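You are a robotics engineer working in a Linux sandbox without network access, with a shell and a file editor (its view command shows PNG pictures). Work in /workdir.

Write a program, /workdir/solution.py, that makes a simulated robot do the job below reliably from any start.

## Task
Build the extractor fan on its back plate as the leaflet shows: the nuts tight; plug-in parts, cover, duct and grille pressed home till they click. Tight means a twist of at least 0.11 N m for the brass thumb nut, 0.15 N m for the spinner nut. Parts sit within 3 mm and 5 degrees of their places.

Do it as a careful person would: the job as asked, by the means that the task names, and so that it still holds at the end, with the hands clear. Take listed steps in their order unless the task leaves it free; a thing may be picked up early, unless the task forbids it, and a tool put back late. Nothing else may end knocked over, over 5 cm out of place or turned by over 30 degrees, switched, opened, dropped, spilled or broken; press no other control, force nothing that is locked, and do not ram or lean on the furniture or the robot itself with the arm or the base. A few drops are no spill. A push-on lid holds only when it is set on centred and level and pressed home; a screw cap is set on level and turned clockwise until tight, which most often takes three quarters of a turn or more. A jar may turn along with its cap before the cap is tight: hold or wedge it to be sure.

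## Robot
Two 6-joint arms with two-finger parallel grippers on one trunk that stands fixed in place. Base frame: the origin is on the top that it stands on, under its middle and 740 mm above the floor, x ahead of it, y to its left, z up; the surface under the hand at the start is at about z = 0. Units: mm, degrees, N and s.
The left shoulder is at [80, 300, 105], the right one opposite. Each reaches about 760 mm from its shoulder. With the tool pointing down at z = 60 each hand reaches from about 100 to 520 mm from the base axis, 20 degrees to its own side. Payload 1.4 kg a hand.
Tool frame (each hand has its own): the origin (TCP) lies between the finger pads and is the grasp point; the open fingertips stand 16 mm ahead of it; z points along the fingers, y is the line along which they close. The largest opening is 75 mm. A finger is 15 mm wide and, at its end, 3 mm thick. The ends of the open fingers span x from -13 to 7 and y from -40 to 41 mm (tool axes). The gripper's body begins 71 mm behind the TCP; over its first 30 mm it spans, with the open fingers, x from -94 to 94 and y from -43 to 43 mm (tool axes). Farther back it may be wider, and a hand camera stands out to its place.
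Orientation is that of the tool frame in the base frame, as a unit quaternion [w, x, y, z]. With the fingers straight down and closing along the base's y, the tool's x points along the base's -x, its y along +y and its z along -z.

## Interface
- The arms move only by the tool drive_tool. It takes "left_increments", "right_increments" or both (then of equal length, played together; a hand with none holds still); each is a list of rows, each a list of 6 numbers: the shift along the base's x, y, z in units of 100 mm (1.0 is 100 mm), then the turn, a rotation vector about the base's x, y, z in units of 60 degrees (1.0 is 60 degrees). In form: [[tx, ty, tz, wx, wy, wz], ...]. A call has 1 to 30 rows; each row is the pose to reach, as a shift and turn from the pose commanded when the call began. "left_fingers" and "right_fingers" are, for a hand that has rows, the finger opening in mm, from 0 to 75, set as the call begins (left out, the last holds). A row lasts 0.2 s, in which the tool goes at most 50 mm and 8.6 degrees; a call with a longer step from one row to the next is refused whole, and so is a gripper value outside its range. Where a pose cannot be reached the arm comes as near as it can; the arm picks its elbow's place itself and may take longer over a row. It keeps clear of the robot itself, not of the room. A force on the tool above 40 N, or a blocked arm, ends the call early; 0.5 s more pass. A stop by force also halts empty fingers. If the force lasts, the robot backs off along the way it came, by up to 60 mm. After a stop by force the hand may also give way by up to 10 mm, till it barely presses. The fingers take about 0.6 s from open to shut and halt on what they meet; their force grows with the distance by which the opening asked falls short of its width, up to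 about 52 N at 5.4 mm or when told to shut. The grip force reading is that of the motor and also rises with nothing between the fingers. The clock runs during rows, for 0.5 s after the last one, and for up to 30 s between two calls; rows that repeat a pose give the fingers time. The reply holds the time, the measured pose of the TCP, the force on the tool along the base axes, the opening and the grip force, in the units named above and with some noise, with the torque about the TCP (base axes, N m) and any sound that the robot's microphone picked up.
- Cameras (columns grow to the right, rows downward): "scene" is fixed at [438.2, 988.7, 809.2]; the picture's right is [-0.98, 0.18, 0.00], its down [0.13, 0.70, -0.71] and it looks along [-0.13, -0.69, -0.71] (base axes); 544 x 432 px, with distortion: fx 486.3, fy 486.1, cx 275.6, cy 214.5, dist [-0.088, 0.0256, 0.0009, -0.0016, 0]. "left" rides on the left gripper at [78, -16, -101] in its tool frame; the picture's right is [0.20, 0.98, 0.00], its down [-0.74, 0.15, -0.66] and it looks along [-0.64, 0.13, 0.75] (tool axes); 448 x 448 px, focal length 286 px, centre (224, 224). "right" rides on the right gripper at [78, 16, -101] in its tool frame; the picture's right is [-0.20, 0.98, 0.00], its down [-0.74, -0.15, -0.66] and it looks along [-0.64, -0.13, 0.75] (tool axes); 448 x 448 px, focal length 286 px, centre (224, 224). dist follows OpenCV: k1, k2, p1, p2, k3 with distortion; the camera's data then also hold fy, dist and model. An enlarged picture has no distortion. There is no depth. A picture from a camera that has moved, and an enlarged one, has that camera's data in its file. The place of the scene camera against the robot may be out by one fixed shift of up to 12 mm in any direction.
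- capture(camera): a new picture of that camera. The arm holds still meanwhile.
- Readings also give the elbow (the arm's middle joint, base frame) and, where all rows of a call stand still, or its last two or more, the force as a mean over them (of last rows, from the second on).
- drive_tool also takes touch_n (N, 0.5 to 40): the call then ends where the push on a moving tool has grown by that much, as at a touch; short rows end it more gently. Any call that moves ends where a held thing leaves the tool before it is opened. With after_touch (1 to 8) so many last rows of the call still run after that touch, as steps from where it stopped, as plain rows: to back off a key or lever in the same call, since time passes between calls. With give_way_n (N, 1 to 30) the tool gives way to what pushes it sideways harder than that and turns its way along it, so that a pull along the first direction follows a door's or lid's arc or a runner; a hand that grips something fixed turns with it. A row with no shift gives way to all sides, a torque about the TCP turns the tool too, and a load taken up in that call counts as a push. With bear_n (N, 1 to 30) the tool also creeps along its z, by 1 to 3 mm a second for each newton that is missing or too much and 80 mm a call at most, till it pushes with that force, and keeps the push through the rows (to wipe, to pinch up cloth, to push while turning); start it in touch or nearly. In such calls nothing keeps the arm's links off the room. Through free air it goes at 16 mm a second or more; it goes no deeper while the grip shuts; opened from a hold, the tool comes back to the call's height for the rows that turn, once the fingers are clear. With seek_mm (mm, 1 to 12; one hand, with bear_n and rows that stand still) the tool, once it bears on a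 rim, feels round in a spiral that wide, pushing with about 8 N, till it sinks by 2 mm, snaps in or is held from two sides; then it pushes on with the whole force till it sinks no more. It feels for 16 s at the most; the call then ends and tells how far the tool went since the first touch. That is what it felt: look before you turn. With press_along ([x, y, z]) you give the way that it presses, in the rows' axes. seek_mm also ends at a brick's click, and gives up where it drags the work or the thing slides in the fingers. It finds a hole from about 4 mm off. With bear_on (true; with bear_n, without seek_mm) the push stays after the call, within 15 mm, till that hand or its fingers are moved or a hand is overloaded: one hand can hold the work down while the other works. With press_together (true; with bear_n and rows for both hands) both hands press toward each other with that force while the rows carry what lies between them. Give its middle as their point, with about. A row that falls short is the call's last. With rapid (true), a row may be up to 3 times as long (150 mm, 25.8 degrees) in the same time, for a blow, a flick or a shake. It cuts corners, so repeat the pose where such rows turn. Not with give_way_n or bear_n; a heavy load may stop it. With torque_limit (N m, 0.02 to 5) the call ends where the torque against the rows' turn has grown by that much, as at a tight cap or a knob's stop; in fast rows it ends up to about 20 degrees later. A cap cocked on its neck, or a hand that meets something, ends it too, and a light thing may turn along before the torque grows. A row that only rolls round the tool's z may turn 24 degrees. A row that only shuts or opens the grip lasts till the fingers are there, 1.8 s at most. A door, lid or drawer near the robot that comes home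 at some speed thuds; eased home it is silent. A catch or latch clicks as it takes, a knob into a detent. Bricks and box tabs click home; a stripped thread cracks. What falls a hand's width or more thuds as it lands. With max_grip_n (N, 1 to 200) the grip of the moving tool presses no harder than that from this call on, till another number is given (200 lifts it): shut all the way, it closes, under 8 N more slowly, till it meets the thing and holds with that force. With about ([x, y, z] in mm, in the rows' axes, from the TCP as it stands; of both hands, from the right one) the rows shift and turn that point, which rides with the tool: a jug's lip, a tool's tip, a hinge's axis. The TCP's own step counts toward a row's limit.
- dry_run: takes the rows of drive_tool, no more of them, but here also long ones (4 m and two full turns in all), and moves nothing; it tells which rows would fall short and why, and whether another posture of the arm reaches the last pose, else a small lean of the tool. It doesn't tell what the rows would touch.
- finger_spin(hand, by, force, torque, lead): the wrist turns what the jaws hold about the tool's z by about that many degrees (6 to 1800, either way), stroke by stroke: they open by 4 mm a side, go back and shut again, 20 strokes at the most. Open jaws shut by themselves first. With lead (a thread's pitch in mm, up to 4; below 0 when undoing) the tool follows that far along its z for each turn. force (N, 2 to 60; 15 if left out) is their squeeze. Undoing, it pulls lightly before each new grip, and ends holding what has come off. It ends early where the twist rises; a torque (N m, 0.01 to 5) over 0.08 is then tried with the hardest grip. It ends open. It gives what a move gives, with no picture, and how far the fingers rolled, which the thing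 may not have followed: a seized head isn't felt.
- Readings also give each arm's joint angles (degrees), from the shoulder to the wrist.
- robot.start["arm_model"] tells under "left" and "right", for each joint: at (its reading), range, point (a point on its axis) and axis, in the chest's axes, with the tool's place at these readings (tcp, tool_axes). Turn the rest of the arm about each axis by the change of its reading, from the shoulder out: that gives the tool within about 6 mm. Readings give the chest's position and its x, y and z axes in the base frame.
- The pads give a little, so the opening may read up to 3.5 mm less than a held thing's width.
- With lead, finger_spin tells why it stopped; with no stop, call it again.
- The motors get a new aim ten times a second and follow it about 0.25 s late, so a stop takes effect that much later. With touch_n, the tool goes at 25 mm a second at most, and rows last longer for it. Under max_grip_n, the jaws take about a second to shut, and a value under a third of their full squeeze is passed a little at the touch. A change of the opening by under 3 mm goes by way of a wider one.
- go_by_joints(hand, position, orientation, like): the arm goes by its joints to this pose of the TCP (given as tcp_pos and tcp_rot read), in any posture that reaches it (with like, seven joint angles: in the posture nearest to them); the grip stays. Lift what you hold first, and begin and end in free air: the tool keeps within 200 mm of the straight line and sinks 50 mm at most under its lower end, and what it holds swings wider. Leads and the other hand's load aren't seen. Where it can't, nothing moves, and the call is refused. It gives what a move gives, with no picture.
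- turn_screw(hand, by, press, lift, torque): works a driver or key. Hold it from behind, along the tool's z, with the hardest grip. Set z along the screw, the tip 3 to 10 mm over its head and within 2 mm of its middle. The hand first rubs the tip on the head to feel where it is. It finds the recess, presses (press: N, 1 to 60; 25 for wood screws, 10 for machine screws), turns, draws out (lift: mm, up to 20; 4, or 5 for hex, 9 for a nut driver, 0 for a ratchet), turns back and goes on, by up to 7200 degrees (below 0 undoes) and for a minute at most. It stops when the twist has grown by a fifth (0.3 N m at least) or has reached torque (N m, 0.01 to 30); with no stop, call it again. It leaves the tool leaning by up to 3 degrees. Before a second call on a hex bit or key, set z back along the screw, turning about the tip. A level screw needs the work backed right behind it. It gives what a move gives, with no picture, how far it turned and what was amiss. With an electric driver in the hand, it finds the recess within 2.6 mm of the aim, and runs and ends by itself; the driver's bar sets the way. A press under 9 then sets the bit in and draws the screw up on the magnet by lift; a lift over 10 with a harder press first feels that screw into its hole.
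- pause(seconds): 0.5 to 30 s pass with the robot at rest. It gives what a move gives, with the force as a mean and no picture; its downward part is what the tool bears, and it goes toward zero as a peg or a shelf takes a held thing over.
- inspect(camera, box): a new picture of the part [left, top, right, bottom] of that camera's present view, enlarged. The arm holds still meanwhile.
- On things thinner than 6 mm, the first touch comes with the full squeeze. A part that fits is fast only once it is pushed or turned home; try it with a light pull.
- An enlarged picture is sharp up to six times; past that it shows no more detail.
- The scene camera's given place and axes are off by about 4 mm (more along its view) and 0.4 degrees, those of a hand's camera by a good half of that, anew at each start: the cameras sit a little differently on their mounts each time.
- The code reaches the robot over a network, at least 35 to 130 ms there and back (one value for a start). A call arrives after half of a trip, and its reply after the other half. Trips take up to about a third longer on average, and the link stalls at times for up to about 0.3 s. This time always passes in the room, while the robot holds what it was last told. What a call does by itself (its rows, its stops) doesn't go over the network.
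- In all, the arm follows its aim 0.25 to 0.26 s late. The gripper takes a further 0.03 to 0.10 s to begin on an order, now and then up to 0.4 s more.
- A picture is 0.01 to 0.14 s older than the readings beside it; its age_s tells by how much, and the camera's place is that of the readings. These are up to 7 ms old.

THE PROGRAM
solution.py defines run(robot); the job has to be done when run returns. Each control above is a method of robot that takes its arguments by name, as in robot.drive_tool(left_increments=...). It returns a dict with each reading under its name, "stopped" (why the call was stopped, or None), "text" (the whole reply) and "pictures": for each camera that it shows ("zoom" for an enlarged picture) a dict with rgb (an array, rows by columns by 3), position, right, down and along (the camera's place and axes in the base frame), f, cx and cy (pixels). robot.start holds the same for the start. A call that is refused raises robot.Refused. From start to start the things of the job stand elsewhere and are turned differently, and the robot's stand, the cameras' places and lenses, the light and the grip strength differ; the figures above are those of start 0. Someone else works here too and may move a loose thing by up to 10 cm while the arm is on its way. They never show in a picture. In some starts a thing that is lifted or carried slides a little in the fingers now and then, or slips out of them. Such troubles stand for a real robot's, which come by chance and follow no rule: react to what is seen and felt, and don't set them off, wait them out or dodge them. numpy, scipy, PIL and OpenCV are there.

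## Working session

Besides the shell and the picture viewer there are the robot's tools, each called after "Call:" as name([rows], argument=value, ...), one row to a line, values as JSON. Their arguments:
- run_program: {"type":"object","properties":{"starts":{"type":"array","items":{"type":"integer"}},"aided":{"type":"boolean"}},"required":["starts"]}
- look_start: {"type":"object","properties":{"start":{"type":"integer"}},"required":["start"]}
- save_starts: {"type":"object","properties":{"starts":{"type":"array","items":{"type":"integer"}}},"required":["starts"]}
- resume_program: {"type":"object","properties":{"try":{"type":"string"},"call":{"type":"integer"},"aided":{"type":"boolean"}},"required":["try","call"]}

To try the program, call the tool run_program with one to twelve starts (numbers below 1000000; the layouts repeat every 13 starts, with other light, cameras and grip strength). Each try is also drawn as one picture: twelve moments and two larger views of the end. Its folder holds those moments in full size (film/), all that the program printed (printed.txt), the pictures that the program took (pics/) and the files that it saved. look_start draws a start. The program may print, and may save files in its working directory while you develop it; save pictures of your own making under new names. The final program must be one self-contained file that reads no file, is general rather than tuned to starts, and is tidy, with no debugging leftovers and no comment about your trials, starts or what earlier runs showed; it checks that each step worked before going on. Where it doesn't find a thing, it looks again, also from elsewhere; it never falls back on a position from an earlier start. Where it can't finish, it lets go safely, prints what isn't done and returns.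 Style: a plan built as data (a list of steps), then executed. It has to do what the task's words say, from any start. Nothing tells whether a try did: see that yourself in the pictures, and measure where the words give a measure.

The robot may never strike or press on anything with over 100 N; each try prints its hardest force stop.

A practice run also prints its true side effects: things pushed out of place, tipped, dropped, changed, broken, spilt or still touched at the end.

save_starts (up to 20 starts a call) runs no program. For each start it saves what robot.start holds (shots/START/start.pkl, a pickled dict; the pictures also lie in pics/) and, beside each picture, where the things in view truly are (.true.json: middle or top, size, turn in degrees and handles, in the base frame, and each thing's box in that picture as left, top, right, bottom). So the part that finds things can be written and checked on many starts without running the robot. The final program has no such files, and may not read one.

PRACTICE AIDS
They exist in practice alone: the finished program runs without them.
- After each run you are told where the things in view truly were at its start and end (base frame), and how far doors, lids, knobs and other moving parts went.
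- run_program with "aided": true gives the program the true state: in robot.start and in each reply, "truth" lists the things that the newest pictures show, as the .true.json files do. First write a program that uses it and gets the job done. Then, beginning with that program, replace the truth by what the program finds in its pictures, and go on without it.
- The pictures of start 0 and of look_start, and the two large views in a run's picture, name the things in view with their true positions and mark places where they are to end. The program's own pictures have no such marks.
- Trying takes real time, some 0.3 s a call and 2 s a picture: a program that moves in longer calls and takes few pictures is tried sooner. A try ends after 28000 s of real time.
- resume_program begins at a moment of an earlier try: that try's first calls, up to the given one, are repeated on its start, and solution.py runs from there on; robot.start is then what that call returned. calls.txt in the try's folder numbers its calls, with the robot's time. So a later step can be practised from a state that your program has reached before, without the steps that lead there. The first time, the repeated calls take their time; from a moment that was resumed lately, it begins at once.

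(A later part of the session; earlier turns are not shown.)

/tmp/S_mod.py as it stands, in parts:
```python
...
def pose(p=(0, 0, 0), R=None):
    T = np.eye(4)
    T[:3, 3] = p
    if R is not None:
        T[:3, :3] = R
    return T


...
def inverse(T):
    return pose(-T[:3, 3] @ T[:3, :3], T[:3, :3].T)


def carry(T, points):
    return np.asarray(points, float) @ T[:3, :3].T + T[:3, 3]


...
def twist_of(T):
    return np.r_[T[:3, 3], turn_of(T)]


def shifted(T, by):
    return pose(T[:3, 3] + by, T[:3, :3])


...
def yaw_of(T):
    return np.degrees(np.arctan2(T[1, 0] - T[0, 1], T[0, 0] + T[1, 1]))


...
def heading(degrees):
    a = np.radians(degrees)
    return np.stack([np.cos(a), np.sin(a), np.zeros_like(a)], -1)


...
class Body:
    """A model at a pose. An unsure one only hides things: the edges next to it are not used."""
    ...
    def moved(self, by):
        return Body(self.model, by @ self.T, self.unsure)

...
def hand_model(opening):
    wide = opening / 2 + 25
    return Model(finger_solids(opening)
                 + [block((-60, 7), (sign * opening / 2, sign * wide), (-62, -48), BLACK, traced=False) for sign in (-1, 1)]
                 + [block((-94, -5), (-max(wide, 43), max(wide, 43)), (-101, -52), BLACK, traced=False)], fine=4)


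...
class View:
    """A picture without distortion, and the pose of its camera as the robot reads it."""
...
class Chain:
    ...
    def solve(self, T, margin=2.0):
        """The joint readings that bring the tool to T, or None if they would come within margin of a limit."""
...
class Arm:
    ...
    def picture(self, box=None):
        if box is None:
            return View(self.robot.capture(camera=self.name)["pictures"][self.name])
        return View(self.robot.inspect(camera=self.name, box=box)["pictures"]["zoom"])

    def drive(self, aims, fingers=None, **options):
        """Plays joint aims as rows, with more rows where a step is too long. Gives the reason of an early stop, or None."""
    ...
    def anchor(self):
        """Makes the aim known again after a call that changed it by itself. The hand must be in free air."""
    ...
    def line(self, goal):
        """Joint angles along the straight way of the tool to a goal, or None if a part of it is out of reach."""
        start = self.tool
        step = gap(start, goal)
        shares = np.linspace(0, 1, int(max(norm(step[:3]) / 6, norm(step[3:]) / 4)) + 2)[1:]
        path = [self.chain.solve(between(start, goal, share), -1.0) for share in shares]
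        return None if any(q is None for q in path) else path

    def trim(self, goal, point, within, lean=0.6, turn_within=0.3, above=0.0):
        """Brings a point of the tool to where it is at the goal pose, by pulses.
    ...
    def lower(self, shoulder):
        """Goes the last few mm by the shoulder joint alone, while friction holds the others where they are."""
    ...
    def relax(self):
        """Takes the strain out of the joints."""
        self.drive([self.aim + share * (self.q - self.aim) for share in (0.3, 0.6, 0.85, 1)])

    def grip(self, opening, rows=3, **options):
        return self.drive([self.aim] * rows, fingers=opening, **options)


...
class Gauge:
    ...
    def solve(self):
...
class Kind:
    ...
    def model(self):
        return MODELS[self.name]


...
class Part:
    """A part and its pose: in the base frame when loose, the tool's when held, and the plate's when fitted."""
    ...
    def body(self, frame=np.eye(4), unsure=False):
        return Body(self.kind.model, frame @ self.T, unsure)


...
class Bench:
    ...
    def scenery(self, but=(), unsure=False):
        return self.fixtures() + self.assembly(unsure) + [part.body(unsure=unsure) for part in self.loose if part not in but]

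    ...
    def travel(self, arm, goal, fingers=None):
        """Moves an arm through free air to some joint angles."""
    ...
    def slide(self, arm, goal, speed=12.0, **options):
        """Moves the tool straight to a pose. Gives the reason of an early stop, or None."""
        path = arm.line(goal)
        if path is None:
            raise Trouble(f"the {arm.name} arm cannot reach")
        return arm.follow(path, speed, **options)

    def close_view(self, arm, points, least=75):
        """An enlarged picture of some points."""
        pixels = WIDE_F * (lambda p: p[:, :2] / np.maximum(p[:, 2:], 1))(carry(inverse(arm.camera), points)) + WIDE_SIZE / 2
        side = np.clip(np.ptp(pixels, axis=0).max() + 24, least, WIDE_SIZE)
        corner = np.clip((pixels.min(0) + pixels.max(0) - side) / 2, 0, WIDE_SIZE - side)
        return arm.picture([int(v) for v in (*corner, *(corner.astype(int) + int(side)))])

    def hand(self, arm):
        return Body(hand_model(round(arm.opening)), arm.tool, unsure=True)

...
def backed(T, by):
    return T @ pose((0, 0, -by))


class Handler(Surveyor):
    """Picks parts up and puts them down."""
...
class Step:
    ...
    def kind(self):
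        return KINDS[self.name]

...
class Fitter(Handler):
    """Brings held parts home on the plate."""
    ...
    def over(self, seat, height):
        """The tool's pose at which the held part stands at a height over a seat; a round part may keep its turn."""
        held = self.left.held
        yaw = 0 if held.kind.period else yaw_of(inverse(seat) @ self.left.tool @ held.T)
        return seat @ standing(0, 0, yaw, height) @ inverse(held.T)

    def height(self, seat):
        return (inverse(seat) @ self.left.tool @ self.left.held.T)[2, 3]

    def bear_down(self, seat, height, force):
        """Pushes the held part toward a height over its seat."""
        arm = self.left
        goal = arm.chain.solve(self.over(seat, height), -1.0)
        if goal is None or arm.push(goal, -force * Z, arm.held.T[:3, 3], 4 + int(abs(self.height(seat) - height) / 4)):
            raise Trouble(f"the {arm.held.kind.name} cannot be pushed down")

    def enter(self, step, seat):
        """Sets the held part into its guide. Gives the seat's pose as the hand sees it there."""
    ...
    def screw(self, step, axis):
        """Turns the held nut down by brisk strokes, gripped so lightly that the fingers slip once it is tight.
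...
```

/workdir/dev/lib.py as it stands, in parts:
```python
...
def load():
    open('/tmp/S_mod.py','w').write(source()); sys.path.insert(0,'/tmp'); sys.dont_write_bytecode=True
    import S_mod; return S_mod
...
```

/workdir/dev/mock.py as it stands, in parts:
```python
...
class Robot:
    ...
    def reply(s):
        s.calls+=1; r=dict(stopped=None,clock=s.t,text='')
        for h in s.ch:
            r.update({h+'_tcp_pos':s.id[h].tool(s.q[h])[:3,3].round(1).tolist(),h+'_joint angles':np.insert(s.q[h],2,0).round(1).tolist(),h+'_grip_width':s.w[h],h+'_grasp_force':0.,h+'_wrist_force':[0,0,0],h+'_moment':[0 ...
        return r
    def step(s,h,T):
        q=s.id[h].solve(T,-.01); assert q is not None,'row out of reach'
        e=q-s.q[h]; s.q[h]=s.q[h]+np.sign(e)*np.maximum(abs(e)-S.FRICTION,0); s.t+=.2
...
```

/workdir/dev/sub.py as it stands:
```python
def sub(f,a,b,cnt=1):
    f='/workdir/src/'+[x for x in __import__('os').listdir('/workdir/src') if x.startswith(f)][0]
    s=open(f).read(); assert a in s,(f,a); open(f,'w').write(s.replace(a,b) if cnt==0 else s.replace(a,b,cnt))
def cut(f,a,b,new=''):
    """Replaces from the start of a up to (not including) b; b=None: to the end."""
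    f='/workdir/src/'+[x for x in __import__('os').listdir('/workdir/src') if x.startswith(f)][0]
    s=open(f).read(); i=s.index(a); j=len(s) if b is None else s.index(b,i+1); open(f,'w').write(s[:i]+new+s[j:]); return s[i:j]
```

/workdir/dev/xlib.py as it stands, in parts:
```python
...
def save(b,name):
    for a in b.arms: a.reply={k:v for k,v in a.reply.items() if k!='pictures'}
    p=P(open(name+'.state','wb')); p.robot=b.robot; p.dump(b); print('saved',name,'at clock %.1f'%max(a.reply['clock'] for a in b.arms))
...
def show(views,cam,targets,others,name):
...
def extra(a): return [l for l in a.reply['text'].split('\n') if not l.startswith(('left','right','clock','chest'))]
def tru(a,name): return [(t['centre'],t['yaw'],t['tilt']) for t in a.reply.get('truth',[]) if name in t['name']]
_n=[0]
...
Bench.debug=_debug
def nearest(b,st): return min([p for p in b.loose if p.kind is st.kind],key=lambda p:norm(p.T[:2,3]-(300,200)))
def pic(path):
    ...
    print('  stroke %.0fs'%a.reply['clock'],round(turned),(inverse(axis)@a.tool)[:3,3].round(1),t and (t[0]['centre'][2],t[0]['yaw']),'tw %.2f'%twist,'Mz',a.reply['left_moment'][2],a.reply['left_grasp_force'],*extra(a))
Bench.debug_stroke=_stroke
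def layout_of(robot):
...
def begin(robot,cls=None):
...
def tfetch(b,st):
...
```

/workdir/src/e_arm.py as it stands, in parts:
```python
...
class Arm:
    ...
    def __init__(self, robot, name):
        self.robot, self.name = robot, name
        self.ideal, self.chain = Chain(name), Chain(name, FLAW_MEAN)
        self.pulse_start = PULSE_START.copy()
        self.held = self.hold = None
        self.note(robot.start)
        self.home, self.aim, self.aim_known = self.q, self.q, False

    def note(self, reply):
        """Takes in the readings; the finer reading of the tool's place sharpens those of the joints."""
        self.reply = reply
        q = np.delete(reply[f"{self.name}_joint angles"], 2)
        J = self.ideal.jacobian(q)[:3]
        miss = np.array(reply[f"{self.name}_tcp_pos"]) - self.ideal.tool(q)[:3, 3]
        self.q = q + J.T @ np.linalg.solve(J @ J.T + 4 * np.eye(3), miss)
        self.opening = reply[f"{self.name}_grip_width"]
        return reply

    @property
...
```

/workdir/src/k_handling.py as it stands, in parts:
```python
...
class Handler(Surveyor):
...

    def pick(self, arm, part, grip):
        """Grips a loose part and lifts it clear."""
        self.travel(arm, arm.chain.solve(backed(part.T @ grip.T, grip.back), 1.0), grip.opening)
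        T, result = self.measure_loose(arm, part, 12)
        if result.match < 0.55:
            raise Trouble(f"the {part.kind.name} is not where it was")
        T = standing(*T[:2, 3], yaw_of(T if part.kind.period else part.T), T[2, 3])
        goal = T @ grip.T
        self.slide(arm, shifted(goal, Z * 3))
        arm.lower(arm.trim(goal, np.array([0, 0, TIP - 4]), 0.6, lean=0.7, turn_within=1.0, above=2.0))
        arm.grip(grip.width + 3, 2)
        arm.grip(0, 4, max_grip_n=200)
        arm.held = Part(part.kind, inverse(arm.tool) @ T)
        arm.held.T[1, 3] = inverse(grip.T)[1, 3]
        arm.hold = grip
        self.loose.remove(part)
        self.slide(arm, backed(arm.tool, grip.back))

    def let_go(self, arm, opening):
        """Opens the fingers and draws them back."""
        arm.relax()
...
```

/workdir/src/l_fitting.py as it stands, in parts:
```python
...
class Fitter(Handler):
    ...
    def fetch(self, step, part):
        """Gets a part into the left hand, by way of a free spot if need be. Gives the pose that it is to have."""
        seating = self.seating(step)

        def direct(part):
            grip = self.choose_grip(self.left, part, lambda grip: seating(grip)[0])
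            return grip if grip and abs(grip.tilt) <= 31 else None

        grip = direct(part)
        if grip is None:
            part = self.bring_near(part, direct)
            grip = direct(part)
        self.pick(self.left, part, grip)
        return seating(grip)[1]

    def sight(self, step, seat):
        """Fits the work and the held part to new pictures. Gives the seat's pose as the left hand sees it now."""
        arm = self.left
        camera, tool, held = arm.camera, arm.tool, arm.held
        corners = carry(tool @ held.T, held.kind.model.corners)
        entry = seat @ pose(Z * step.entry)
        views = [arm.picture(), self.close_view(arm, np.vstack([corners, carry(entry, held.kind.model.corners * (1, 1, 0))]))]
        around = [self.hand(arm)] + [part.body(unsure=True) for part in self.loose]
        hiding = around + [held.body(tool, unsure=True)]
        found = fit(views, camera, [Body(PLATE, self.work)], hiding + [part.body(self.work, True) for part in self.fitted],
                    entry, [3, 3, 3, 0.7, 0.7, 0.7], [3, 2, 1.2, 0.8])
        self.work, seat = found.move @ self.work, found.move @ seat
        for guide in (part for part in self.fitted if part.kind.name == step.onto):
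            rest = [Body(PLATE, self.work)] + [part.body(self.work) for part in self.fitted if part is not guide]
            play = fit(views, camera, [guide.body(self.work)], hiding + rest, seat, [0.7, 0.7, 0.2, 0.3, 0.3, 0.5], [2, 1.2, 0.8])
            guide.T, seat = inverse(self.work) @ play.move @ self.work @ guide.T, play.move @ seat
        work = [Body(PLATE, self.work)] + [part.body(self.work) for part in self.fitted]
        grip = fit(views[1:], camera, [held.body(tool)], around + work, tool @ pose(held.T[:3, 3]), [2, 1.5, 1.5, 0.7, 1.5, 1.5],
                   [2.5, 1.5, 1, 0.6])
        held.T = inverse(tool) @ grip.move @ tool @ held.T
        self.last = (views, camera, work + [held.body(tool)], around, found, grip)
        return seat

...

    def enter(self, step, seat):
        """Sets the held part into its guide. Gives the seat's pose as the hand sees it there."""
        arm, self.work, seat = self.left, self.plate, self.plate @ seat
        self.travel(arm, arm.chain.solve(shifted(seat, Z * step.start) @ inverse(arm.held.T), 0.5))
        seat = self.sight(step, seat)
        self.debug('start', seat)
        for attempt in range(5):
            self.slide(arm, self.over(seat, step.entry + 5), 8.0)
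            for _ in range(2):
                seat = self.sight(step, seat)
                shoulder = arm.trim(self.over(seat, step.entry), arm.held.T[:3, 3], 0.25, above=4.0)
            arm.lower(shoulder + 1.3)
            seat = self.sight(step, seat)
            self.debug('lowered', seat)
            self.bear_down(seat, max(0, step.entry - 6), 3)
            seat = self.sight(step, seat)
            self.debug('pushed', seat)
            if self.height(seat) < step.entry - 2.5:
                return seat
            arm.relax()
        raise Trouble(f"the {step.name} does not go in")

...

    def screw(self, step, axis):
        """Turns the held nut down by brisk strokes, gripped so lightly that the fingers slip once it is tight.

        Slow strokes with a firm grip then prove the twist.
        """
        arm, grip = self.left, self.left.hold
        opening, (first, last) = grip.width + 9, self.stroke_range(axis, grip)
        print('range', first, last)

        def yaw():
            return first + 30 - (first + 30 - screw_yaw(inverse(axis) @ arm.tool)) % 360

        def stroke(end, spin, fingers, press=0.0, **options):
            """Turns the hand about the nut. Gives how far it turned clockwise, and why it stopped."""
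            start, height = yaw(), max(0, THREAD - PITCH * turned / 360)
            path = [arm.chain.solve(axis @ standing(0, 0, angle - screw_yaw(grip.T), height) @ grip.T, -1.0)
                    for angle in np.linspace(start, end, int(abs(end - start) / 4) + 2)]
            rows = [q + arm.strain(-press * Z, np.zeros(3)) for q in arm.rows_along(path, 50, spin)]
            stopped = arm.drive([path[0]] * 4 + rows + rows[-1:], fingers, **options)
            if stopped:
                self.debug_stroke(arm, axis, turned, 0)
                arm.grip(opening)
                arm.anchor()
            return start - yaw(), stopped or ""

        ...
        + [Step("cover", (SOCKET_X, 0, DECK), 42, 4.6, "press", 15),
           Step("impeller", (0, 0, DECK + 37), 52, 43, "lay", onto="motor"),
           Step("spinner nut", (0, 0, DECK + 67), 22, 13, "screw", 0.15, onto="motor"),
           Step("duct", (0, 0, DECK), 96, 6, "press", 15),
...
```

View /tmp/a.png

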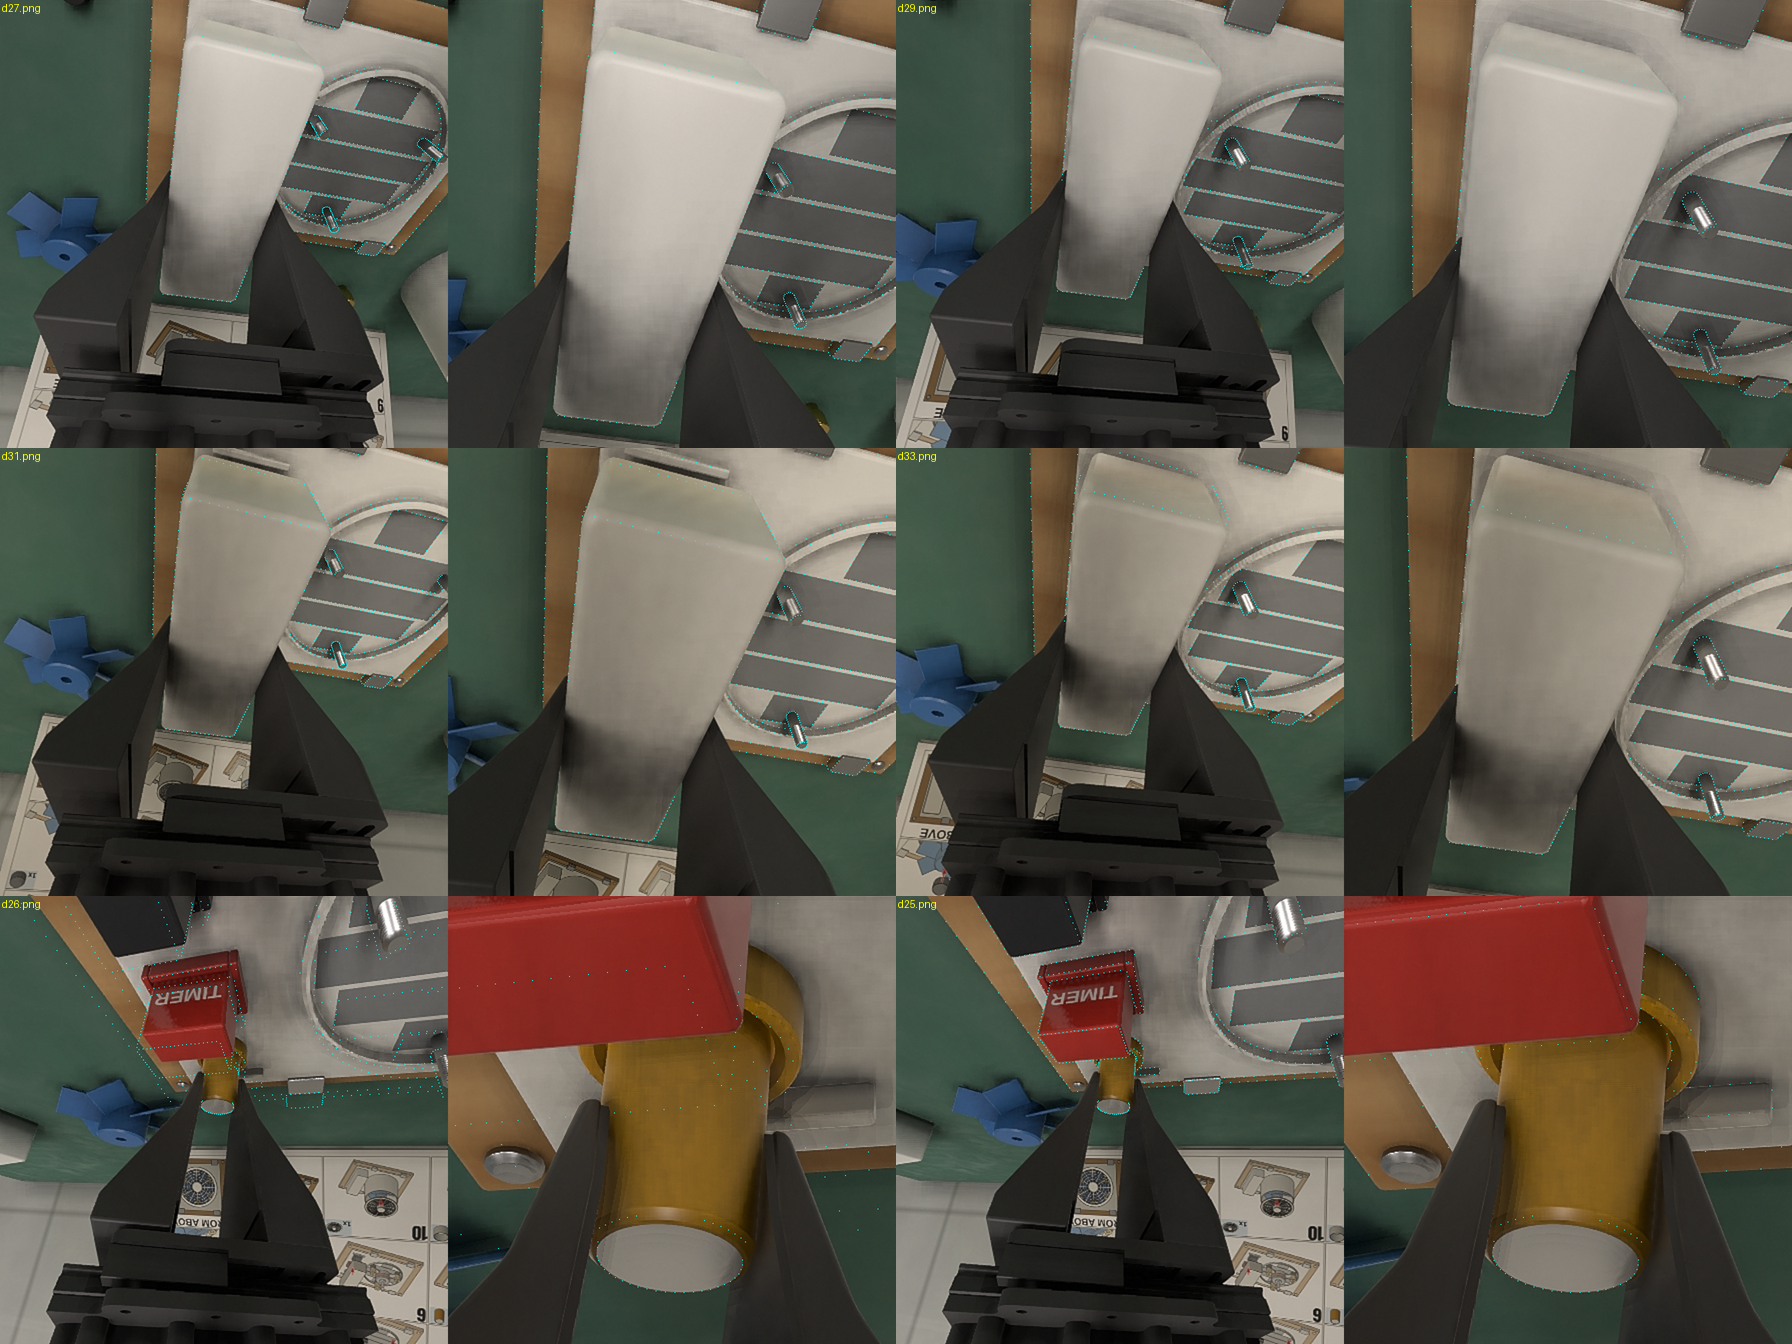

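```bash
cd /workdir/dev; cat > t27.py <<'E'
from xlib import *
for n in (23,24,25,26):
    d=pickle.load(open(f'/workdir/runs/030_start6/d{n}.pkl','rb')); p=d['pics'][0]
    print(n,p['position'],p['along'],d['cam'][:3,3],d['pics'][1]['f'])
d0=pickle.load(open(f'/workdir/runs/030_start6/d25.pkl','rb'))
views=[View(p) for p in d['pics']]; cam=d0['cam']
hid=[Body(hand_model(round(d['opening'])),d0['tool'],True),Body(MODELS[d['kind']],d0['tool']@d['held'],True)]+[Body(MODELS[k],T,True) for k,T in d['fitted']]
f=fit(views,cam,[Body(PLATE,np.eye(4))],hid,d['seat'],[3,3,3,.7,.7,.7],[3,2,1.2,.8]); print(f.match,twist_of(inverse(d['seat'])@f.move@d['seat']))
E
python t27.py
```

```text
23 [298.9 141.1 106.5] [ 0.91 -0.23 -0.35] [ 62.01 -71.63 109.09] 1279.2
24 [298.2 141.1 106.2] [ 0.91 -0.23 -0.35] [ 62.22 -71.69 109.09] 1279.2
25 [297.  140.8 105.1] [ 0.91 -0.23 -0.36] [ 62.49 -71.81 109.  ] 1279.2
26 [295.7 141.  101.1] [ 0.9  -0.23 -0.37] [ 62.33 -69.79 106.15] 1279.2
0.8276133116028004 [ 0.02  0.07  0.01  0.1   0.05 -0.01]
```

```bash
cd /workdir/dev; python - <<'E'
from sub import *
sub('e_','''        self.held = self.hold = None
''','''        self.held = self.hold = None
        self.clicks = 0
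''')
sub('e_','''        self.opening = reply[f"{self.name}_grip_width"]
''','''        self.opening = reply[f"{self.name}_grip_width"]
        self.clicks += any(line.startswith("heard") and ("snap" in line or "click" in line) for line in reply["text"].splitlines())
''')
sub('k_','''    def pick(self, arm, part, grip):''','''    def measure_held(self, arm, view, others):
        """Fits the held part to a picture; where it has only just been measured, that is to see whether it has slid."""
        tool, held = arm.tool, arm.held
        result = fit([view], arm.camera, [held.body(tool)], [self.hand(arm)] + others, tool @ pose(held.T[:3, 3]),
                     [2, 1.5, 1.5, 0.7, 1.5, 1.5], [2.5, 1.5, 1, 0.6])
        held.T, held.merit = inverse(tool) @ result.move @ tool @ held.T, result.match

    def pick(self, arm, part, grip):''')
sub('k_','''        self.slide(arm, backed(arm.tool, grip.back))

    def let_go''','''        self.slide(arm, backed(arm.tool, grip.back))
        self.measure_held(arm, self.close_view(arm, carry(arm.tool @ arm.held.T, part.kind.model.corners)), self.scenery(unsure=True))

    def let_go''')
cut('l_','        work = [Body(PLATE, self.work)] + [part.body(self.work) for part in self.fitted]\n','        return seat\n')
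sub('l_',"self.debug('start', seat)\n        for","for")
cut('l_','    def enter(self','    def screw(self','''    def enter(self, step, seat):
        """Sets the held part into its guide. Gives the seat's pose as the hand sees it there."""
        arm, self.work, seat = self.left, self.plate, self.plate @ seat
        self.travel(arm, arm.chain.solve(shifted(seat, Z * step.start) @ inverse(arm.held.T), 0.5))
        seat, arm.clicks = self.sight(step, seat), 0
        self.slide(arm, self.over(seat, step.entry + 5), 8.0)
        for _ in range(2):
            seat = self.sight(step, seat)
            shoulder = arm.trim(self.over(shifted(seat, self.offset), step.entry), arm.held.T[:3, 3], 0.25, above=4.0)
        arm.lower(shoulder + 1.3)
        return self.sight(step, seat)

''')
sub('l_',"        print('range', first, last)\n","")
sub('l_',"                self.debug_stroke(arm, axis, turned, 0)\n","")
sub('l_',"            self.debug_stroke(arm, axis, turned, 0)\n","")
sub('l_','(0, 0, DECK + 37), 52, 43','(0, 0, DECK + 38), 51, 42')
sub('l_','(0, 0, DECK + 67), 22, 13','(0, 0, DECK + 68), 21, 12')
s=open('xlib.py').read()
i=s.index('_n=[0]'); j=s.index('def nearest')
s=s[:i]+'''_n=[0]; _fits=[]; _fit=S.fit
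def logged_fit(views,cam,t,o,*a):
    r=_fit(views,cam,t,o,*a); _fits.append((views,cam,[x.moved(r.move) for x in t],o,r)); del _fits[:-6]; return r
S.fit=logged_fit
def dump(b,arm,tag,views,cam,seat=None):
    _n[0]+=1; plate=b.work if seat is not None else b.plate
    t=[Body(PLATE,plate)]+[p.body(plate) for p in b.fitted]+([arm.held.body(arm.tool)] if arm.held else [])
    show(views,cam,t,[b.hand(arm)],'d%03d'%_n[0]); return _n[0]
_sight=Fitter.sight
def sight(b,step,seat):
    _fits.clear(); seat=_sight(b,step,seat); arm=b.left; rel=inverse(seat)@arm.tool@arm.held.T; r=arm.reply
    n=dump(b,arm,'',_fits[0][0],_fits[0][1],seat)
    print('%3d %4.0fs'%(n,r['clock']),'m',np.array([f[4].match for f in _fits]),'rel',rel[:3,3].round(1),'lean',np.degrees(rel[:2,2]).round(1),'yaw %.1f'%yaw_of(rel),'F',r['left_wrist_force'][2],*extra(arm))
    return seat
Fitter.sight=sight
_mh=Handler.measure_held
def mh(b,arm,view,others,*a,**k):
    T=arm.held.T.copy(); out=_mh(b,arm,view,others,*a,**k); n=dump(b,arm,'',[view],arm.camera)
    print('%3d held'%n,arm.held.kind.name,'w',arm.opening,'m %.2f'%arm.held.merit,_fits[-1][4].count,'moved',gap(T,arm.held.T).round(1)); return out
Handler.measure_held=mh
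'''+s[j:]
s=s.replace('Bench.debug_stroke=_stroke','Bench.offset=np.zeros(3)')
open('xlib.py','w').write(s)
E
cat > /workdir/solution.py <<'E'
import sys; sys.path.insert(0,'/workdir/dev')
from xlib import *
def seek(b,f):
    L=b.left; t=L.reply['clock']; L.drive([L.aim]*2,bear_n=f,seek_mm=4,press_along=[0,0,-1]); print('  seek %.0fs'%(L.reply['clock']-t),L.reply['stopped'],extra(L),L.reply['left_wrist_force'])
def run(robot):
    b,l=begin(robot); L,R=b.arms
    for n in {6:(7,8,9,10),9:(10,13,14),4:(13,14,10),0:(13,14,8)}[l]:
        st=PLAN[n]; seat=tfetch(b,st); print(st.name,'clock',L.reply['clock'],'tilt',L.hold.tilt); save(b,f'held{n}')
        b.offset=2.0*heading(n*100.) if n<10 else np.zeros(3)
        S1=b.enter(st,seat)
        if n>=10:
          for f in (4,8,12,16,20,25):
            b.bear_down(S1,0,f); print('  f',f,'h %.1f'%b.height(S1),L.reply['left_wrist_force'],extra(L))
            if L.clicks: break
          L.relax(); S1=b.sight(st,S1)
        if not L.clicks: seek(b,15 if n<10 else 22); S1=b.sight(st,S1)
        L.grip(L.hold.width+8); L.anchor()
        b.let_go(L,min(75,L.hold.width+9)); b.fitted.append(Part(st.kind,seat)); save(b,f'done{n}'); L.picture(); print(tru(L,st.name))
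E
```

```text
(no output)
```

Call:
run_program(starts=[6,9,4,0], aided=true)

```text
start 6: the program crashed; ended at 408 s after 224 calls; force stops 0; side effects: xf cover is still touched; picture: runs/031_start6/film.png
truly, at the start (base frame, mm): motor grommet middle [278.0, 73.0, 5.0], turned -43.0 degrees; motor grommet middle [458.0, 551.0, 5.0], turned 62.0 degrees; motor grommet middle [321.0, 37.0, 5.0], turned -57.0 degrees; fan motor middle [374.0, -87.0, 39.0], turned 68.0 degrees; impeller middle [510.0, 14.0, 15.0], turned 166.0 degrees; brass thumb nut middle [244.0, 250.0, 11.0], turned 15.0 degrees; brass thumb nut middle [222.0, 107.0, 11.0], turned -133.0 degrees; brass thumb nut middle [540.0, 296.0, 11.0], turned 124.0 degrees; spinner nut middle [229.0, 188.0, 10.0], turned 5.0 degrees; motor capacitor middle [267.0, -203.0, 16.0], turned 115.0 degrees; timer module middle [504.0, 171.0, 15.0], turned -81.0 degrees; damp sensor middle [233.0, -16.0, 13.0], turned 116.0 degrees; wiring cover middle [534.0, -175.0, 21.0], turned 17.0 degrees; fan duct middle [501.0, 422.0, 46.0], turned -130.0 degrees; fan grille middle [303.0, 425.0, 12.0], turned 76.0 degrees
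truly, at the end (base frame, mm): motor grommet middle [278.0, 73.0, 5.0], turned -43.0 degrees; motor grommet middle [458.0, 551.0, 5.0], turned 62.0 degrees; motor grommet middle [321.0, 37.0, 5.0], turned -57.0 degrees; fan motor middle [374.0, -87.0, 39.0], turned 68.0 degrees; impeller middle [199.0, -43.0, 15.0], turned -150.0 degrees; brass thumb nut middle [244.0, 250.0, 11.0], turned 15.0 degrees; brass thumb nut middle [222.0, 107.0, 11.0], turned -133.0 degrees; brass thumb nut middle [540.0, 296.0, 11.0], turned 124.0 degrees; spinner nut middle [229.0, 188.0, 10.0], turned 5.0 degrees; motor capacitor middle [420.0, 124.0, 34.0], turned 163.0 degrees; timer module middle [380.0, 126.0, 36.0], turned -90.0 degrees; damp sensor middle [338.0, 124.0, 31.0], turned 90.0 degrees; wiring cover middle [287.0, 333.0, 134.0], turned 98.0 degrees; fan duct middle [501.0, 422.0, 46.0], turned -130.0 degrees
ent since the first touch: [-0.4, -0.2, -0.6]'] [-3.7, -1.6, 9.0]
 12  245s m [0.89] rel [-4.3  0.8  5. ] lean [ 3.  -1.4] yaw -0.8 F 9.0 the left tool went since the first touch: [-0.4, -0.2, -0.6]
saved done8 at clock 253.9
[([380.0, 126.0, 36.0], -90.0, 19)]
 13 held capacitor w 16.4 m 0.59 58 moved [-0.1  0.5 -0.6  0.1  0.6 -0.1]
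capacitor clock 271.7 tilt -24
saved held9 at clock 271.7
 14  277s m [0.84] rel [ 1.3  1.4 18. ] lean [-0.5  0. ] yaw -0.3 F -0.5
 15  280s m [0.84] rel [ 2.3  0.  10.9] lean [-0.5  0.1] yaw -0.5 F 0.4
 16  288s m [0.85] rel [ 0.4  0.1 12.1] lean [ 0.7 -0. ] yaw -0.5 F -0.3
 17  299s m [0.82] rel [ 1.1 -0.2  5.5] lean [-0.1  0.1] yaw -0.5 F 0.3
  seek 4s stopped in row 2 (left hand): it sank and bears again, or is held from two sides; the commanded pose is now the measured one ['the left tool went since the first touch: [0.4, 0.0, -0.7]', 'heard: snap', 'stopped in row 2 (left hand): it sank and bears again, or is held from two sides; the commanded pose is now the measured one'] [0.0, -0.5, 2.2]
 18  303s m [0.8] rel [-1.   0.1 -0.5] lean [-0.5  0. ] yaw -0.5 F 2.2 the left tool went since the first touch: [0.4, 0.0, -0.7] heard: snap stopped in row 2 (left hand): it sank and bears again, or is held from two sides; the commanded pose is now the measured one
saved done9 at clock 313.0
[([420.0, 124.0, 34.0], 163.0, 0)]
  trouble the cover is not where it was
 19 held impeller w 38.7 m 0.91 296 moved [-0.3  0.6  0.6 -0.2  0.3 -0.2]
 20 held cover w 43.7 m 0.46 38 moved [-2.9  0.7  2.   0.4  0.4 -1. ]
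  trouble there is no free spot for the cover
Traceback (most recent call last):
  File "solution.py", line 8, in run
    st=PLAN[n]; seat=tfetch(b,st); print(st.name,'clock',L.reply['clock'],'tilt',L.hold.tilt); save(b,f'held{n}')
                     ~~~~~~^^^^^^
  File "/workdir/dev/xlib.py", line 104, in tfetch
    try: return b.fetch(st,nearest(b,st))
                           ~~~~~~~^^^^^^
  File "/workdir/dev/xlib.py", line 74, in nearest
    def nearest(b,st): return min([p for p in b.loose if p.kind is st.kind],key=lambda p:norm(p.T[:2,3]-(300,200)))
                              ~~~^^^^^^^^^^^^^^^^^^^^^^^^^^^^^^^^^^^^^^^^^^^^^^^^^^^^^^^^^^^^^^^^^^^^^^^^^^^^^^^^^^
ValueError: min() iterable argument is empty

start 9: the program ran to its end; ended at 368 s after 224 calls; force stops 0; side effects: none; picture: runs/031_start9/film.png
truly, at the start (base frame, mm): motor grommet middle [422.0, 301.0, 5.0], turned 180.0 degrees; motor grommet middle [533.0, 183.0, 5.0], turned 163.0 degrees; motor grommet middle [173.0, -4.0, 5.0], turned -51.0 degrees; fan motor middle [347.0, 349.0, 39.0], turned 109.0 degrees; impeller middle [363.0, -139.0, 15.0], turned 71.0 degrees; brass thumb nut middle [307.0, 178.0, 11.0], turned -27.0 degrees; brass thumb nut middle [397.0, 250.0, 11.0], turned 116.0 degrees; brass thumb nut middle [217.0, -10.0, 11.0], turned -74.0 degrees; spinner nut middle [292.0, 231.0, 10.0], turned 161.0 degrees; motor capacitor middle [110.0, 120.0, 16.0], turned 104.0 degrees; timer module middle [290.0, -18.0, 15.0], turned -90.0 degrees; damp sensor middle [220.0, 163.0, 13.0], turned 15.0 degrees; wiring cover middle [140.0, -120.0, 21.0], turned -67.0 degrees; fan duct middle [712.0, 193.0, 46.0], turned -47.0 degrees; fan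 grille middle [492.0, 429.0, 12.0], turned -28.0 degrees; fan leaflet middle [620.0, -186.0, 133.0], turned -137.0 degrees
truly, at the end (base frame, mm): motor grommet middle [422.0, 301.0, 5.0], turned 180.0 degrees; motor grommet middle [533.0, 183.0, 5.0], turned 163.0 degrees; motor grommet middle [186.0, -47.0, 5.0], turned -45.0 degrees; fan motor middle [347.0, 349.0, 39.0], turned 109.0 degrees; impeller middle [363.0, -139.0, 15.0], turned 71.0 degrees; brass thumb nut middle [307.0, 178.0, 11.0], turned -27.0 degrees; brass thumb nut middle [397.0, 250.0, 11.0], turned 116.0 degrees; brass thumb nut middle [214.0, -48.0, 11.0], turned -130.0 degrees; spinner nut middle [292.0, 231.0, 10.0], turned 161.0 degrees; motor capacitor middle [110.0, 120.0, 16.0], turned 104.0 degrees; timer module middle [290.0, -18.0, 15.0], turned -90.0 degrees; damp sensor middle [220.0, 163.0, 13.0], turned 15.0 degrees; wiring cover middle [356.0, 31.0, 39.0], turned 45.0 degrees; fan duct middle [424.0, 99.0, 64.0], turned -35.0 degrees; fan grille middle [424.0, 99.0, 116.0], turned -63.0 degrees; fan leaflet middle [620.0, -186.0, 133.0], turned -137.0 degrees
layout 9 plate [424.92 100.32] -135.13458457212286 9
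  1 held cover w 43.4 m 0.81 105 moved [-0.1  0.1 -0.2 -0.  -0.  -0. ]
cover clock 142.2 tilt -8
saved held10 at clock 142.2
  2  150s m [0.91] rel [-1.6 -1.1 37.4] lean [-0.3  0. ] yaw -0.8 F -1.7
  3  154s m [0.91] rel [0.3 0.7 7.5] lean [-0.  -0.2] yaw 0.0 F -0.5
  4  165s m [0.91] rel [ 0.6 -0.5  7.3] lean [-0.1  0. ] yaw 0.1 F 0.6
  5  170s m [0.91] rel [-0.2 -0.   4.7] lean [ 0.2 -0.4] yaw 0.0 F 3.3
  f 4 h -0.6 [0.4, -1.0, 8.6] ['heard: snap']
  6  175s m [0.9] rel [-0.  -0.7 -0.6] lean [-0.  -0.2] yaw 0.0 F -0.7
saved done10 at clock 183.2
[([356.0, 31.0, 39.0], 45.0, 0)]
  7 held duct w 3.4 m 0.89 32 moved [-0.2 -0.  -0.1 -0.   0.   0.1]
  8 held duct w 2.9 m 0.90 87 moved [ 0.5 -0.6 -1.9  1.1 -0.2 -0.4]
duct clock 252.7 tilt -24
saved held13 at clock 252.7
  9  258s m [1.] rel [-2.1 -1.9 89.9] lean [1.5 0.5] yaw -0.6 F -1.4
 10  263s m [0.71] rel [-6.9 -3.8  7.5] lean [1.7 0.5] yaw -0.8 F 1.3
 11  273s m [0.7] rel [ 0.8  0.8 11.2] lean [-0.9  0.6] yaw -0.6 F -1.1
 12  290s m [0.61] rel [-0.6 -0.3  1.7] lean [ 0.7 -0.4] yaw -0.7 F 0.3
  f 4 h -1.1 [4.1, -3.6, 12.6] ['heard: snap']
 13  294s m [0.6] rel [-0.2  0.9 -0.2] lean [ 0.2 -0.4] yaw -0.7 F -1.3
saved done13 at clock 302.9
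[([424.0, 99.0, 64.0], -35.0, 0)]
 14 held grille w 32.4 m 0.82 703 moved [ 0.2  0.1 -0.3  0.1 -0.2  0.2]
grille clock 322.5 tilt -15
saved held14 at clock 322.5
 15  328s m [0.73 0.61] rel [-1.3 -0.7 14.3] lean [0.3 0.4] yaw -0.8 F -2.0
 16  331s m [0.74 0.1 ] rel [-1.9  0.5  8.9] lean [0.5 0.3] yaw -0.8 F -2.7
 17  346s m [0.73 0.73] rel [ 0.5  0.  11.4] lean [-0.  -0.5] yaw -0.7 F 0.0
 18  356s m [0.73 0.06] rel [-0.1 -1.1  4.8] lean [0.8 0.5] yaw -0.7 F 0.3
  f 4 h 0.6 [6.7, -3.3, 9.4] ['heard: snap, pop']
 19  360s m [0.72 0.  ] rel [-0.1  0.3  0.5] lean [0.1 0.1] yaw -0.6 F 2.1
saved done14 at clock 368.4
[([424.0, 99.0, 116.0], -63.0, 0)]

start 4: the program crashed; ended at 265 s after 132 calls; force stops 0; side effects: xf cover is still touched; picture: runs/031_start4/film.png
truly, at the start (base frame, mm): motor grommet middle [271.0, 340.0, 5.0], turned 106.0 degrees; motor grommet middle [439.0, 341.0, 5.0], turned 10.0 degrees; motor grommet middle [379.0, 416.0, 5.0], turned 18.0 degrees; fan motor middle [120.0, -8.0, 39.0], turned 154.0 degrees; impeller middle [459.0, -1.0, 15.0], turned 180.0 degrees; brass thumb nut middle [278.0, -38.0, 11.0], turned 77.0 degrees; brass thumb nut middle [280.0, -176.0, 11.0], turned 101.0 degrees; brass thumb nut middle [101.0, 134.0, 11.0], turned -10.0 degrees; spinner nut middle [345.0, -160.0, 10.0], turned 105.0 degrees; motor capacitor middle [280.0, 68.0, 16.0], turned 81.0 degrees; timer module middle [517.0, 86.0, 15.0], turned -21.0 degrees; damp sensor middle [633.0, -142.0, 13.0], turned -95.0 degrees; wiring cover middle [452.0, -134.0, 21.0], turned -93.0 degrees; fan duct middle [488.0, 490.0, 46.0], turned -9.0 degrees; fan grille middle [219.0, 571.0, 12.0], turned 62.0 degrees; fan leaflet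 middle [711.0, 186.0, 133.0], turned -89.0 degrees
truly, at the end (base frame, mm): motor grommet middle [271.0, 340.0, 5.0], turned 106.0 degrees; motor grommet middle [439.0, 341.0, 5.0], turned 10.0 degrees; motor grommet middle [379.0, 416.0, 5.0], turned 18.0 degrees; fan motor middle [120.0, -8.0, 39.0], turned 154.0 degrees; impeller middle [459.0, -1.0, 15.0], turned 180.0 degrees; brass thumb nut middle [278.0, -38.0, 11.0], turned 77.0 degrees; brass thumb nut middle [280.0, -176.0, 11.0], turned 101.0 degrees; brass thumb nut middle [101.0, 134.0, 11.0], turned -10.0 degrees; spinner nut middle [345.0, -160.0, 10.0], turned 105.0 degrees; motor capacitor middle [280.0, 68.0, 16.0], turned 81.0 degrees; timer module middle [517.0, 86.0, 15.0], turned -21.0 degrees; damp sensor middle [633.0, -142.0, 13.0], turned -95.0 degrees; wiring cover middle [256.0, -337.0, 155.0], turned -98.0 degrees; fan duct middle [380.0, 220.0, 64.0], turned -76.0 degrees; fan grille middle [380.0, 220.0, 116.0], turned -17.0 degrees
layout 4 plate [381.18 220.38] -89.80698188987768 9
  1 held duct w 3.5 m 0.92 116 moved [-1.5 -0.2 -0.   0.2 -0.2 -0.6]
duct clock 140.1 tilt -15
saved held13 at clock 140.1
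  2  146s m [0.9] rel [-3.7 -1.1 92.7] lean [0.4 1. ] yaw 0.8 F 1.7
  3  151s m [0.84] rel [-1.5 -3.3  7.1] lean [-0.   0.5] yaw 0.7 F -1.3
  4  157s m [0.83] rel [ 0.5  1.2 10.2] lean [-0.8 -0.9] yaw 0.5 F -0.2
  5  167s m [0.86] rel [ 0.1 -0.1  1.5] lean [0.5 0.1] yaw 0.4 F 0.0
  f 4 h -2.6 [-0.4, -2.2, 7.6] ['heard: snap']
  6  171s m [0.84] rel [-2.1 -0.3 -2. ] lean [0.6 0.1] yaw 0.5 F 1.1
saved done13 at clock 179.7
[([380.0, 220.0, 64.0], -76.0, 0)]
  7 held grille w 32.4 m 0.80 683 moved [-0.4  0.5 -0.4  0.  -0.4  0.9]
grille clock 196.0 tilt -8
saved held14 at clock 196.0
  8  203s m [0.85 0.02] rel [-1.2 -1.9 16.8] lean [0.5 0.1] yaw 0.0 F 0.6
  9  206s m [0.85 0.06] rel [-0.   0.4 11.9] lean [0.3 0.1] yaw 0.1 F 1.5
 10  210s m [0.87 0.25] rel [ 0.3  0.2 12.8] lean [-1.2 -0.1] yaw 0.1 F -0.5
 11  216s m [0.82 0.39] rel [-1.  -0.2  2.7] lean [0.8 0.2] yaw 0.1 F -1.8
  f 4 h -0.6 [3.2, -1.3, 10.7] ['heard: snap, pop']
 12  221s m [0.83 0.  ] rel [-0.7 -0.1 -0.3] lean [0.8 0.2] yaw 0.2 F 1.4
saved done14 at clock 229.9
[([380.0, 220.0, 116.0], -17.0, 0)]
  trouble the cover is not where it was
 13 held cover w 43.1 m 0.83 126 moved [-0.2 -0.5  0.7  0.4  0.  -0.1]
  trouble there is no free spot for the cover
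Traceback (most recent call last):
  File "solution.py", line 8, in run
    st=PLAN[n]; seat=tfetch(b,st); print(st.name,'clock',L.reply['clock'],'tilt',L.hold.tilt); save(b,f'held{n}')
                     ~~~~~~^^^^^^
  File "/workdir/dev/xlib.py", line 104, in tfetch
    try: return b.fetch(st,nearest(b,st))
                           ~~~~~~~^^^^^^
  File "/workdir/dev/xlib.py", line 74, in nearest
    def nearest(b,st): return min([p for p in b.loose if p.kind is st.kind],key=lambda p:norm(p.T[:2,3]-(300,200)))
                              ~~~^^^^^^^^^^^^^^^^^^^^^^^^^^^^^^^^^^^^^^^^^^^^^^^^^^^^^^^^^^^^^^^^^^^^^^^^^^^^^^^^^^
ValueError: min() iterable argument is empty

start 0: the program ran to its end; ended at 381 s after 216 calls; force stops 0; side effects: none; picture: runs/031_start0/film.png
truly, at the start (base frame, mm): motor grommet middle [252.0, 352.0, 5.0], turned 73.0 degrees; motor grommet middle [400.0, 339.0, 5.0], turned 39.0 degrees; motor grommet middle [610.0, 436.0, 5.0], turned 153.0 degrees; fan motor middle [245.0, 52.0, 39.0], turned 40.0 degrees; impeller middle [316.0, -96.0, 15.0], turned -38.0 degrees; brass thumb nut middle [526.0, 67.0, 11.0], turned 112.0 degrees; brass thumb nut middle [150.0, 112.0, 11.0], turned 102.0 degrees; brass thumb nut middle [346.0, 296.0, 11.0], turned 115.0 degrees; spinner nut middle [192.0, -131.0, 10.0], turned 129.0 degrees; motor capacitor middle [82.0, 89.0, 16.0], turned 66.0 degrees; timer module middle [209.0, 194.0, 15.0], turned -62.0 degrees; damp sensor middle [187.0, -57.0, 13.0], turned 21.0 degrees; wiring cover middle [306.0, -297.0, 21.0], turned -86.0 degrees; fan duct middle [641.0, 231.0, 46.0], turned -76.0 degrees; fan grille middle [456.0, 463.0, 12.0], turned -57.0 degrees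; fan leaflet middle [657.0, -66.0, 133.0], turned -135.0 degrees
truly, at the end (base frame, mm): motor grommet middle [252.0, 352.0, 5.0], turned 73.0 degrees; motor grommet middle [400.0, 339.0, 5.0], turned 39.0 degrees; motor grommet middle [610.0, 436.0, 5.0], turned 153.0 degrees; fan motor middle [245.0, 52.0, 39.0], turned 40.0 degrees; impeller middle [316.0, -96.0, 15.0], turned -38.0 degrees; brass thumb nut middle [526.0, 67.0, 11.0], turned 112.0 degrees; brass thumb nut middle [150.0, 112.0, 11.0], turned 102.0 degrees; brass thumb nut middle [346.0, 296.0, 11.0], turned 115.0 degrees; spinner nut middle [192.0, -131.0, 10.0], turned 129.0 degrees; motor capacitor middle [82.0, 89.0, 16.0], turned 66.0 degrees; damp sensor middle [187.0, -57.0, 13.0], turned 21.0 degrees; wiring cover middle [306.0, -297.0, 21.0], turned -86.0 degrees; fan duct middle [411.0, 172.0, 68.0], turned -61.0 degrees; fan grille middle [420.0, 170.0, 125.0], turned -90.0 degrees; fan leaflet middle [657.0, -66.0, 133.0], turned -135.0 degrees
4s m [0.94] rel [-4.2 -8.1  7.5] lean [0.6 1.4] yaw -0.1 F 1.7
  4  158s m [0.93] rel [-4.  -7.9  7.4] lean [0.7 1.2] yaw -0.1 F 2.1
  5  174s m [0.94] rel [-3.5 -8.   7.1] lean [0.7 1.1] yaw -0.2 F 3.0
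  f 4 h 4.8 [-1.9, -0.2, 13.9] []
  f 8 h 3.0 [-3.0, 1.0, 17.1] []
  f 12 h 1.4 [-3.0, 1.2, 18.8] []
  f 16 h -7.3 [-3.1, 1.0, 20.3] []
  f 20 h -8.8 [-5.2, 1.9, 21.8] []
  f 25 h -11.3 [-2.6, 0.6, 27.4] []
  6  188s m [0.96] rel [ -1.9 -16.7  -1.1] lean [-0.6  2.8] yaw 1.4 F 3.6
  seek 18s None ['the left tool went since the first touch: [-1.6, 0.4, -1.1]'] [-2.7, -1.2, 9.3]
  7  206s m [0.93] rel [ 3.5 -9.  -0.2] lean [-4.5 -2.5] yaw 1.5 F 9.3 the left tool went since the first touch: [-1.6, 0.4, -1.1]
saved done13 at clock 216.1
[([407.0, 171.0, 68.0], -60.0, 4)]
  trouble the grille is not where it was
  8 held grille w 32.3 m 0.79 713 moved [ 0.   0.5 -0.7  0.  -0.1  0.3]
grille clock 241.2 tilt -15
saved held14 at clock 241.2
  9  246s m [0.58 0.08] rel [ 1.5 -2.1 17.4] lean [-0.2  0.7] yaw -0.2 F 0.4
 10  249s m [0.55 0.1 ] rel [ 0.3 -0.7 12.7] lean [-0.2  0.6] yaw -0.3 F 0.6
 11  257s m [0.56 0.12] rel [-0.5  1.5 12.1] lean [-0.1 -0.2] yaw -0.2 F 2.4
 12  264s m [0.63 0.13] rel [-1.1  1.  11.9] lean [-0.3 -0.9] yaw -0.1 F 1.7
  f 4 h 10.8 [3.3, 0.1, 15.0] []
  f 8 h 10.3 [-1.2, 0.2, 15.4] []
  f 12 h 9.7 [1.4, -0.1, 20.8] []
  f 16 h 7.9 [-2.1, 1.5, 21.4] []
  f 20 h 4.3 [-0.1, 0.3, 25.8] []
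  f 25 h 2.6 [-2.5, 0.1, 27.9] []
 13  279s m [0.64 0.07] rel [-0.7  4.1 11.5] lean [-0.4 -2.3] yaw -0.1 F 6.4
  seek 18s None ['the left tool went since the first touch: [1.2, -0.5, -0.4]'] [3.2, -1.6, 12.0]
 14  298s m [0.58 0.08] rel [ 0.9  7.8 11.5] lean [-2.3 -8. ] yaw -1.3 F 12.0 the left tool went since the first touch: [1.2, -0.5, -0.4]
saved done14 at clock 306.8
[([420.0, 170.0, 125.0], -90.0, 21)]
 15 held timer w 15.2 m 0.99 55 moved [-0.   0.6 -0.8 -0.1 -0.7  0.4]
timer clock 330.0 tilt 0
saved held8 at clock 330.0
 16  336s m [0.23] rel [-0.  -1.6 17.1] lean [-0.3  0.2] yaw 0.7 F 0.4
 17  339s m [0.14] rel [-0.1 -0.2  9.5] lean [-0.3  0.1] yaw -0.0 F -1.5
 18  349s m [0.37] rel [-1.1 -0.6  9.2] lean [ 0.  -0.6] yaw 0.1 F 0.7
 19  353s m [0.26] rel [-1.4 -1.   5.6] lean [ 0.1 -0.1] yaw 0.1 F 2.5
  seek 18s None ['the left tool went since the first touch: [1.0, 0.6, -0.6]'] [-1.1, 3.0, 10.0]
 20  371s m [0.17] rel [-0.6  0.2  5. ] lean [ 2.7 -2.3] yaw 0.2 F 10.0 the left tool went since the first touch: [1.0, 0.6, -0.6]
saved done8 at clock 380.8
[]
```

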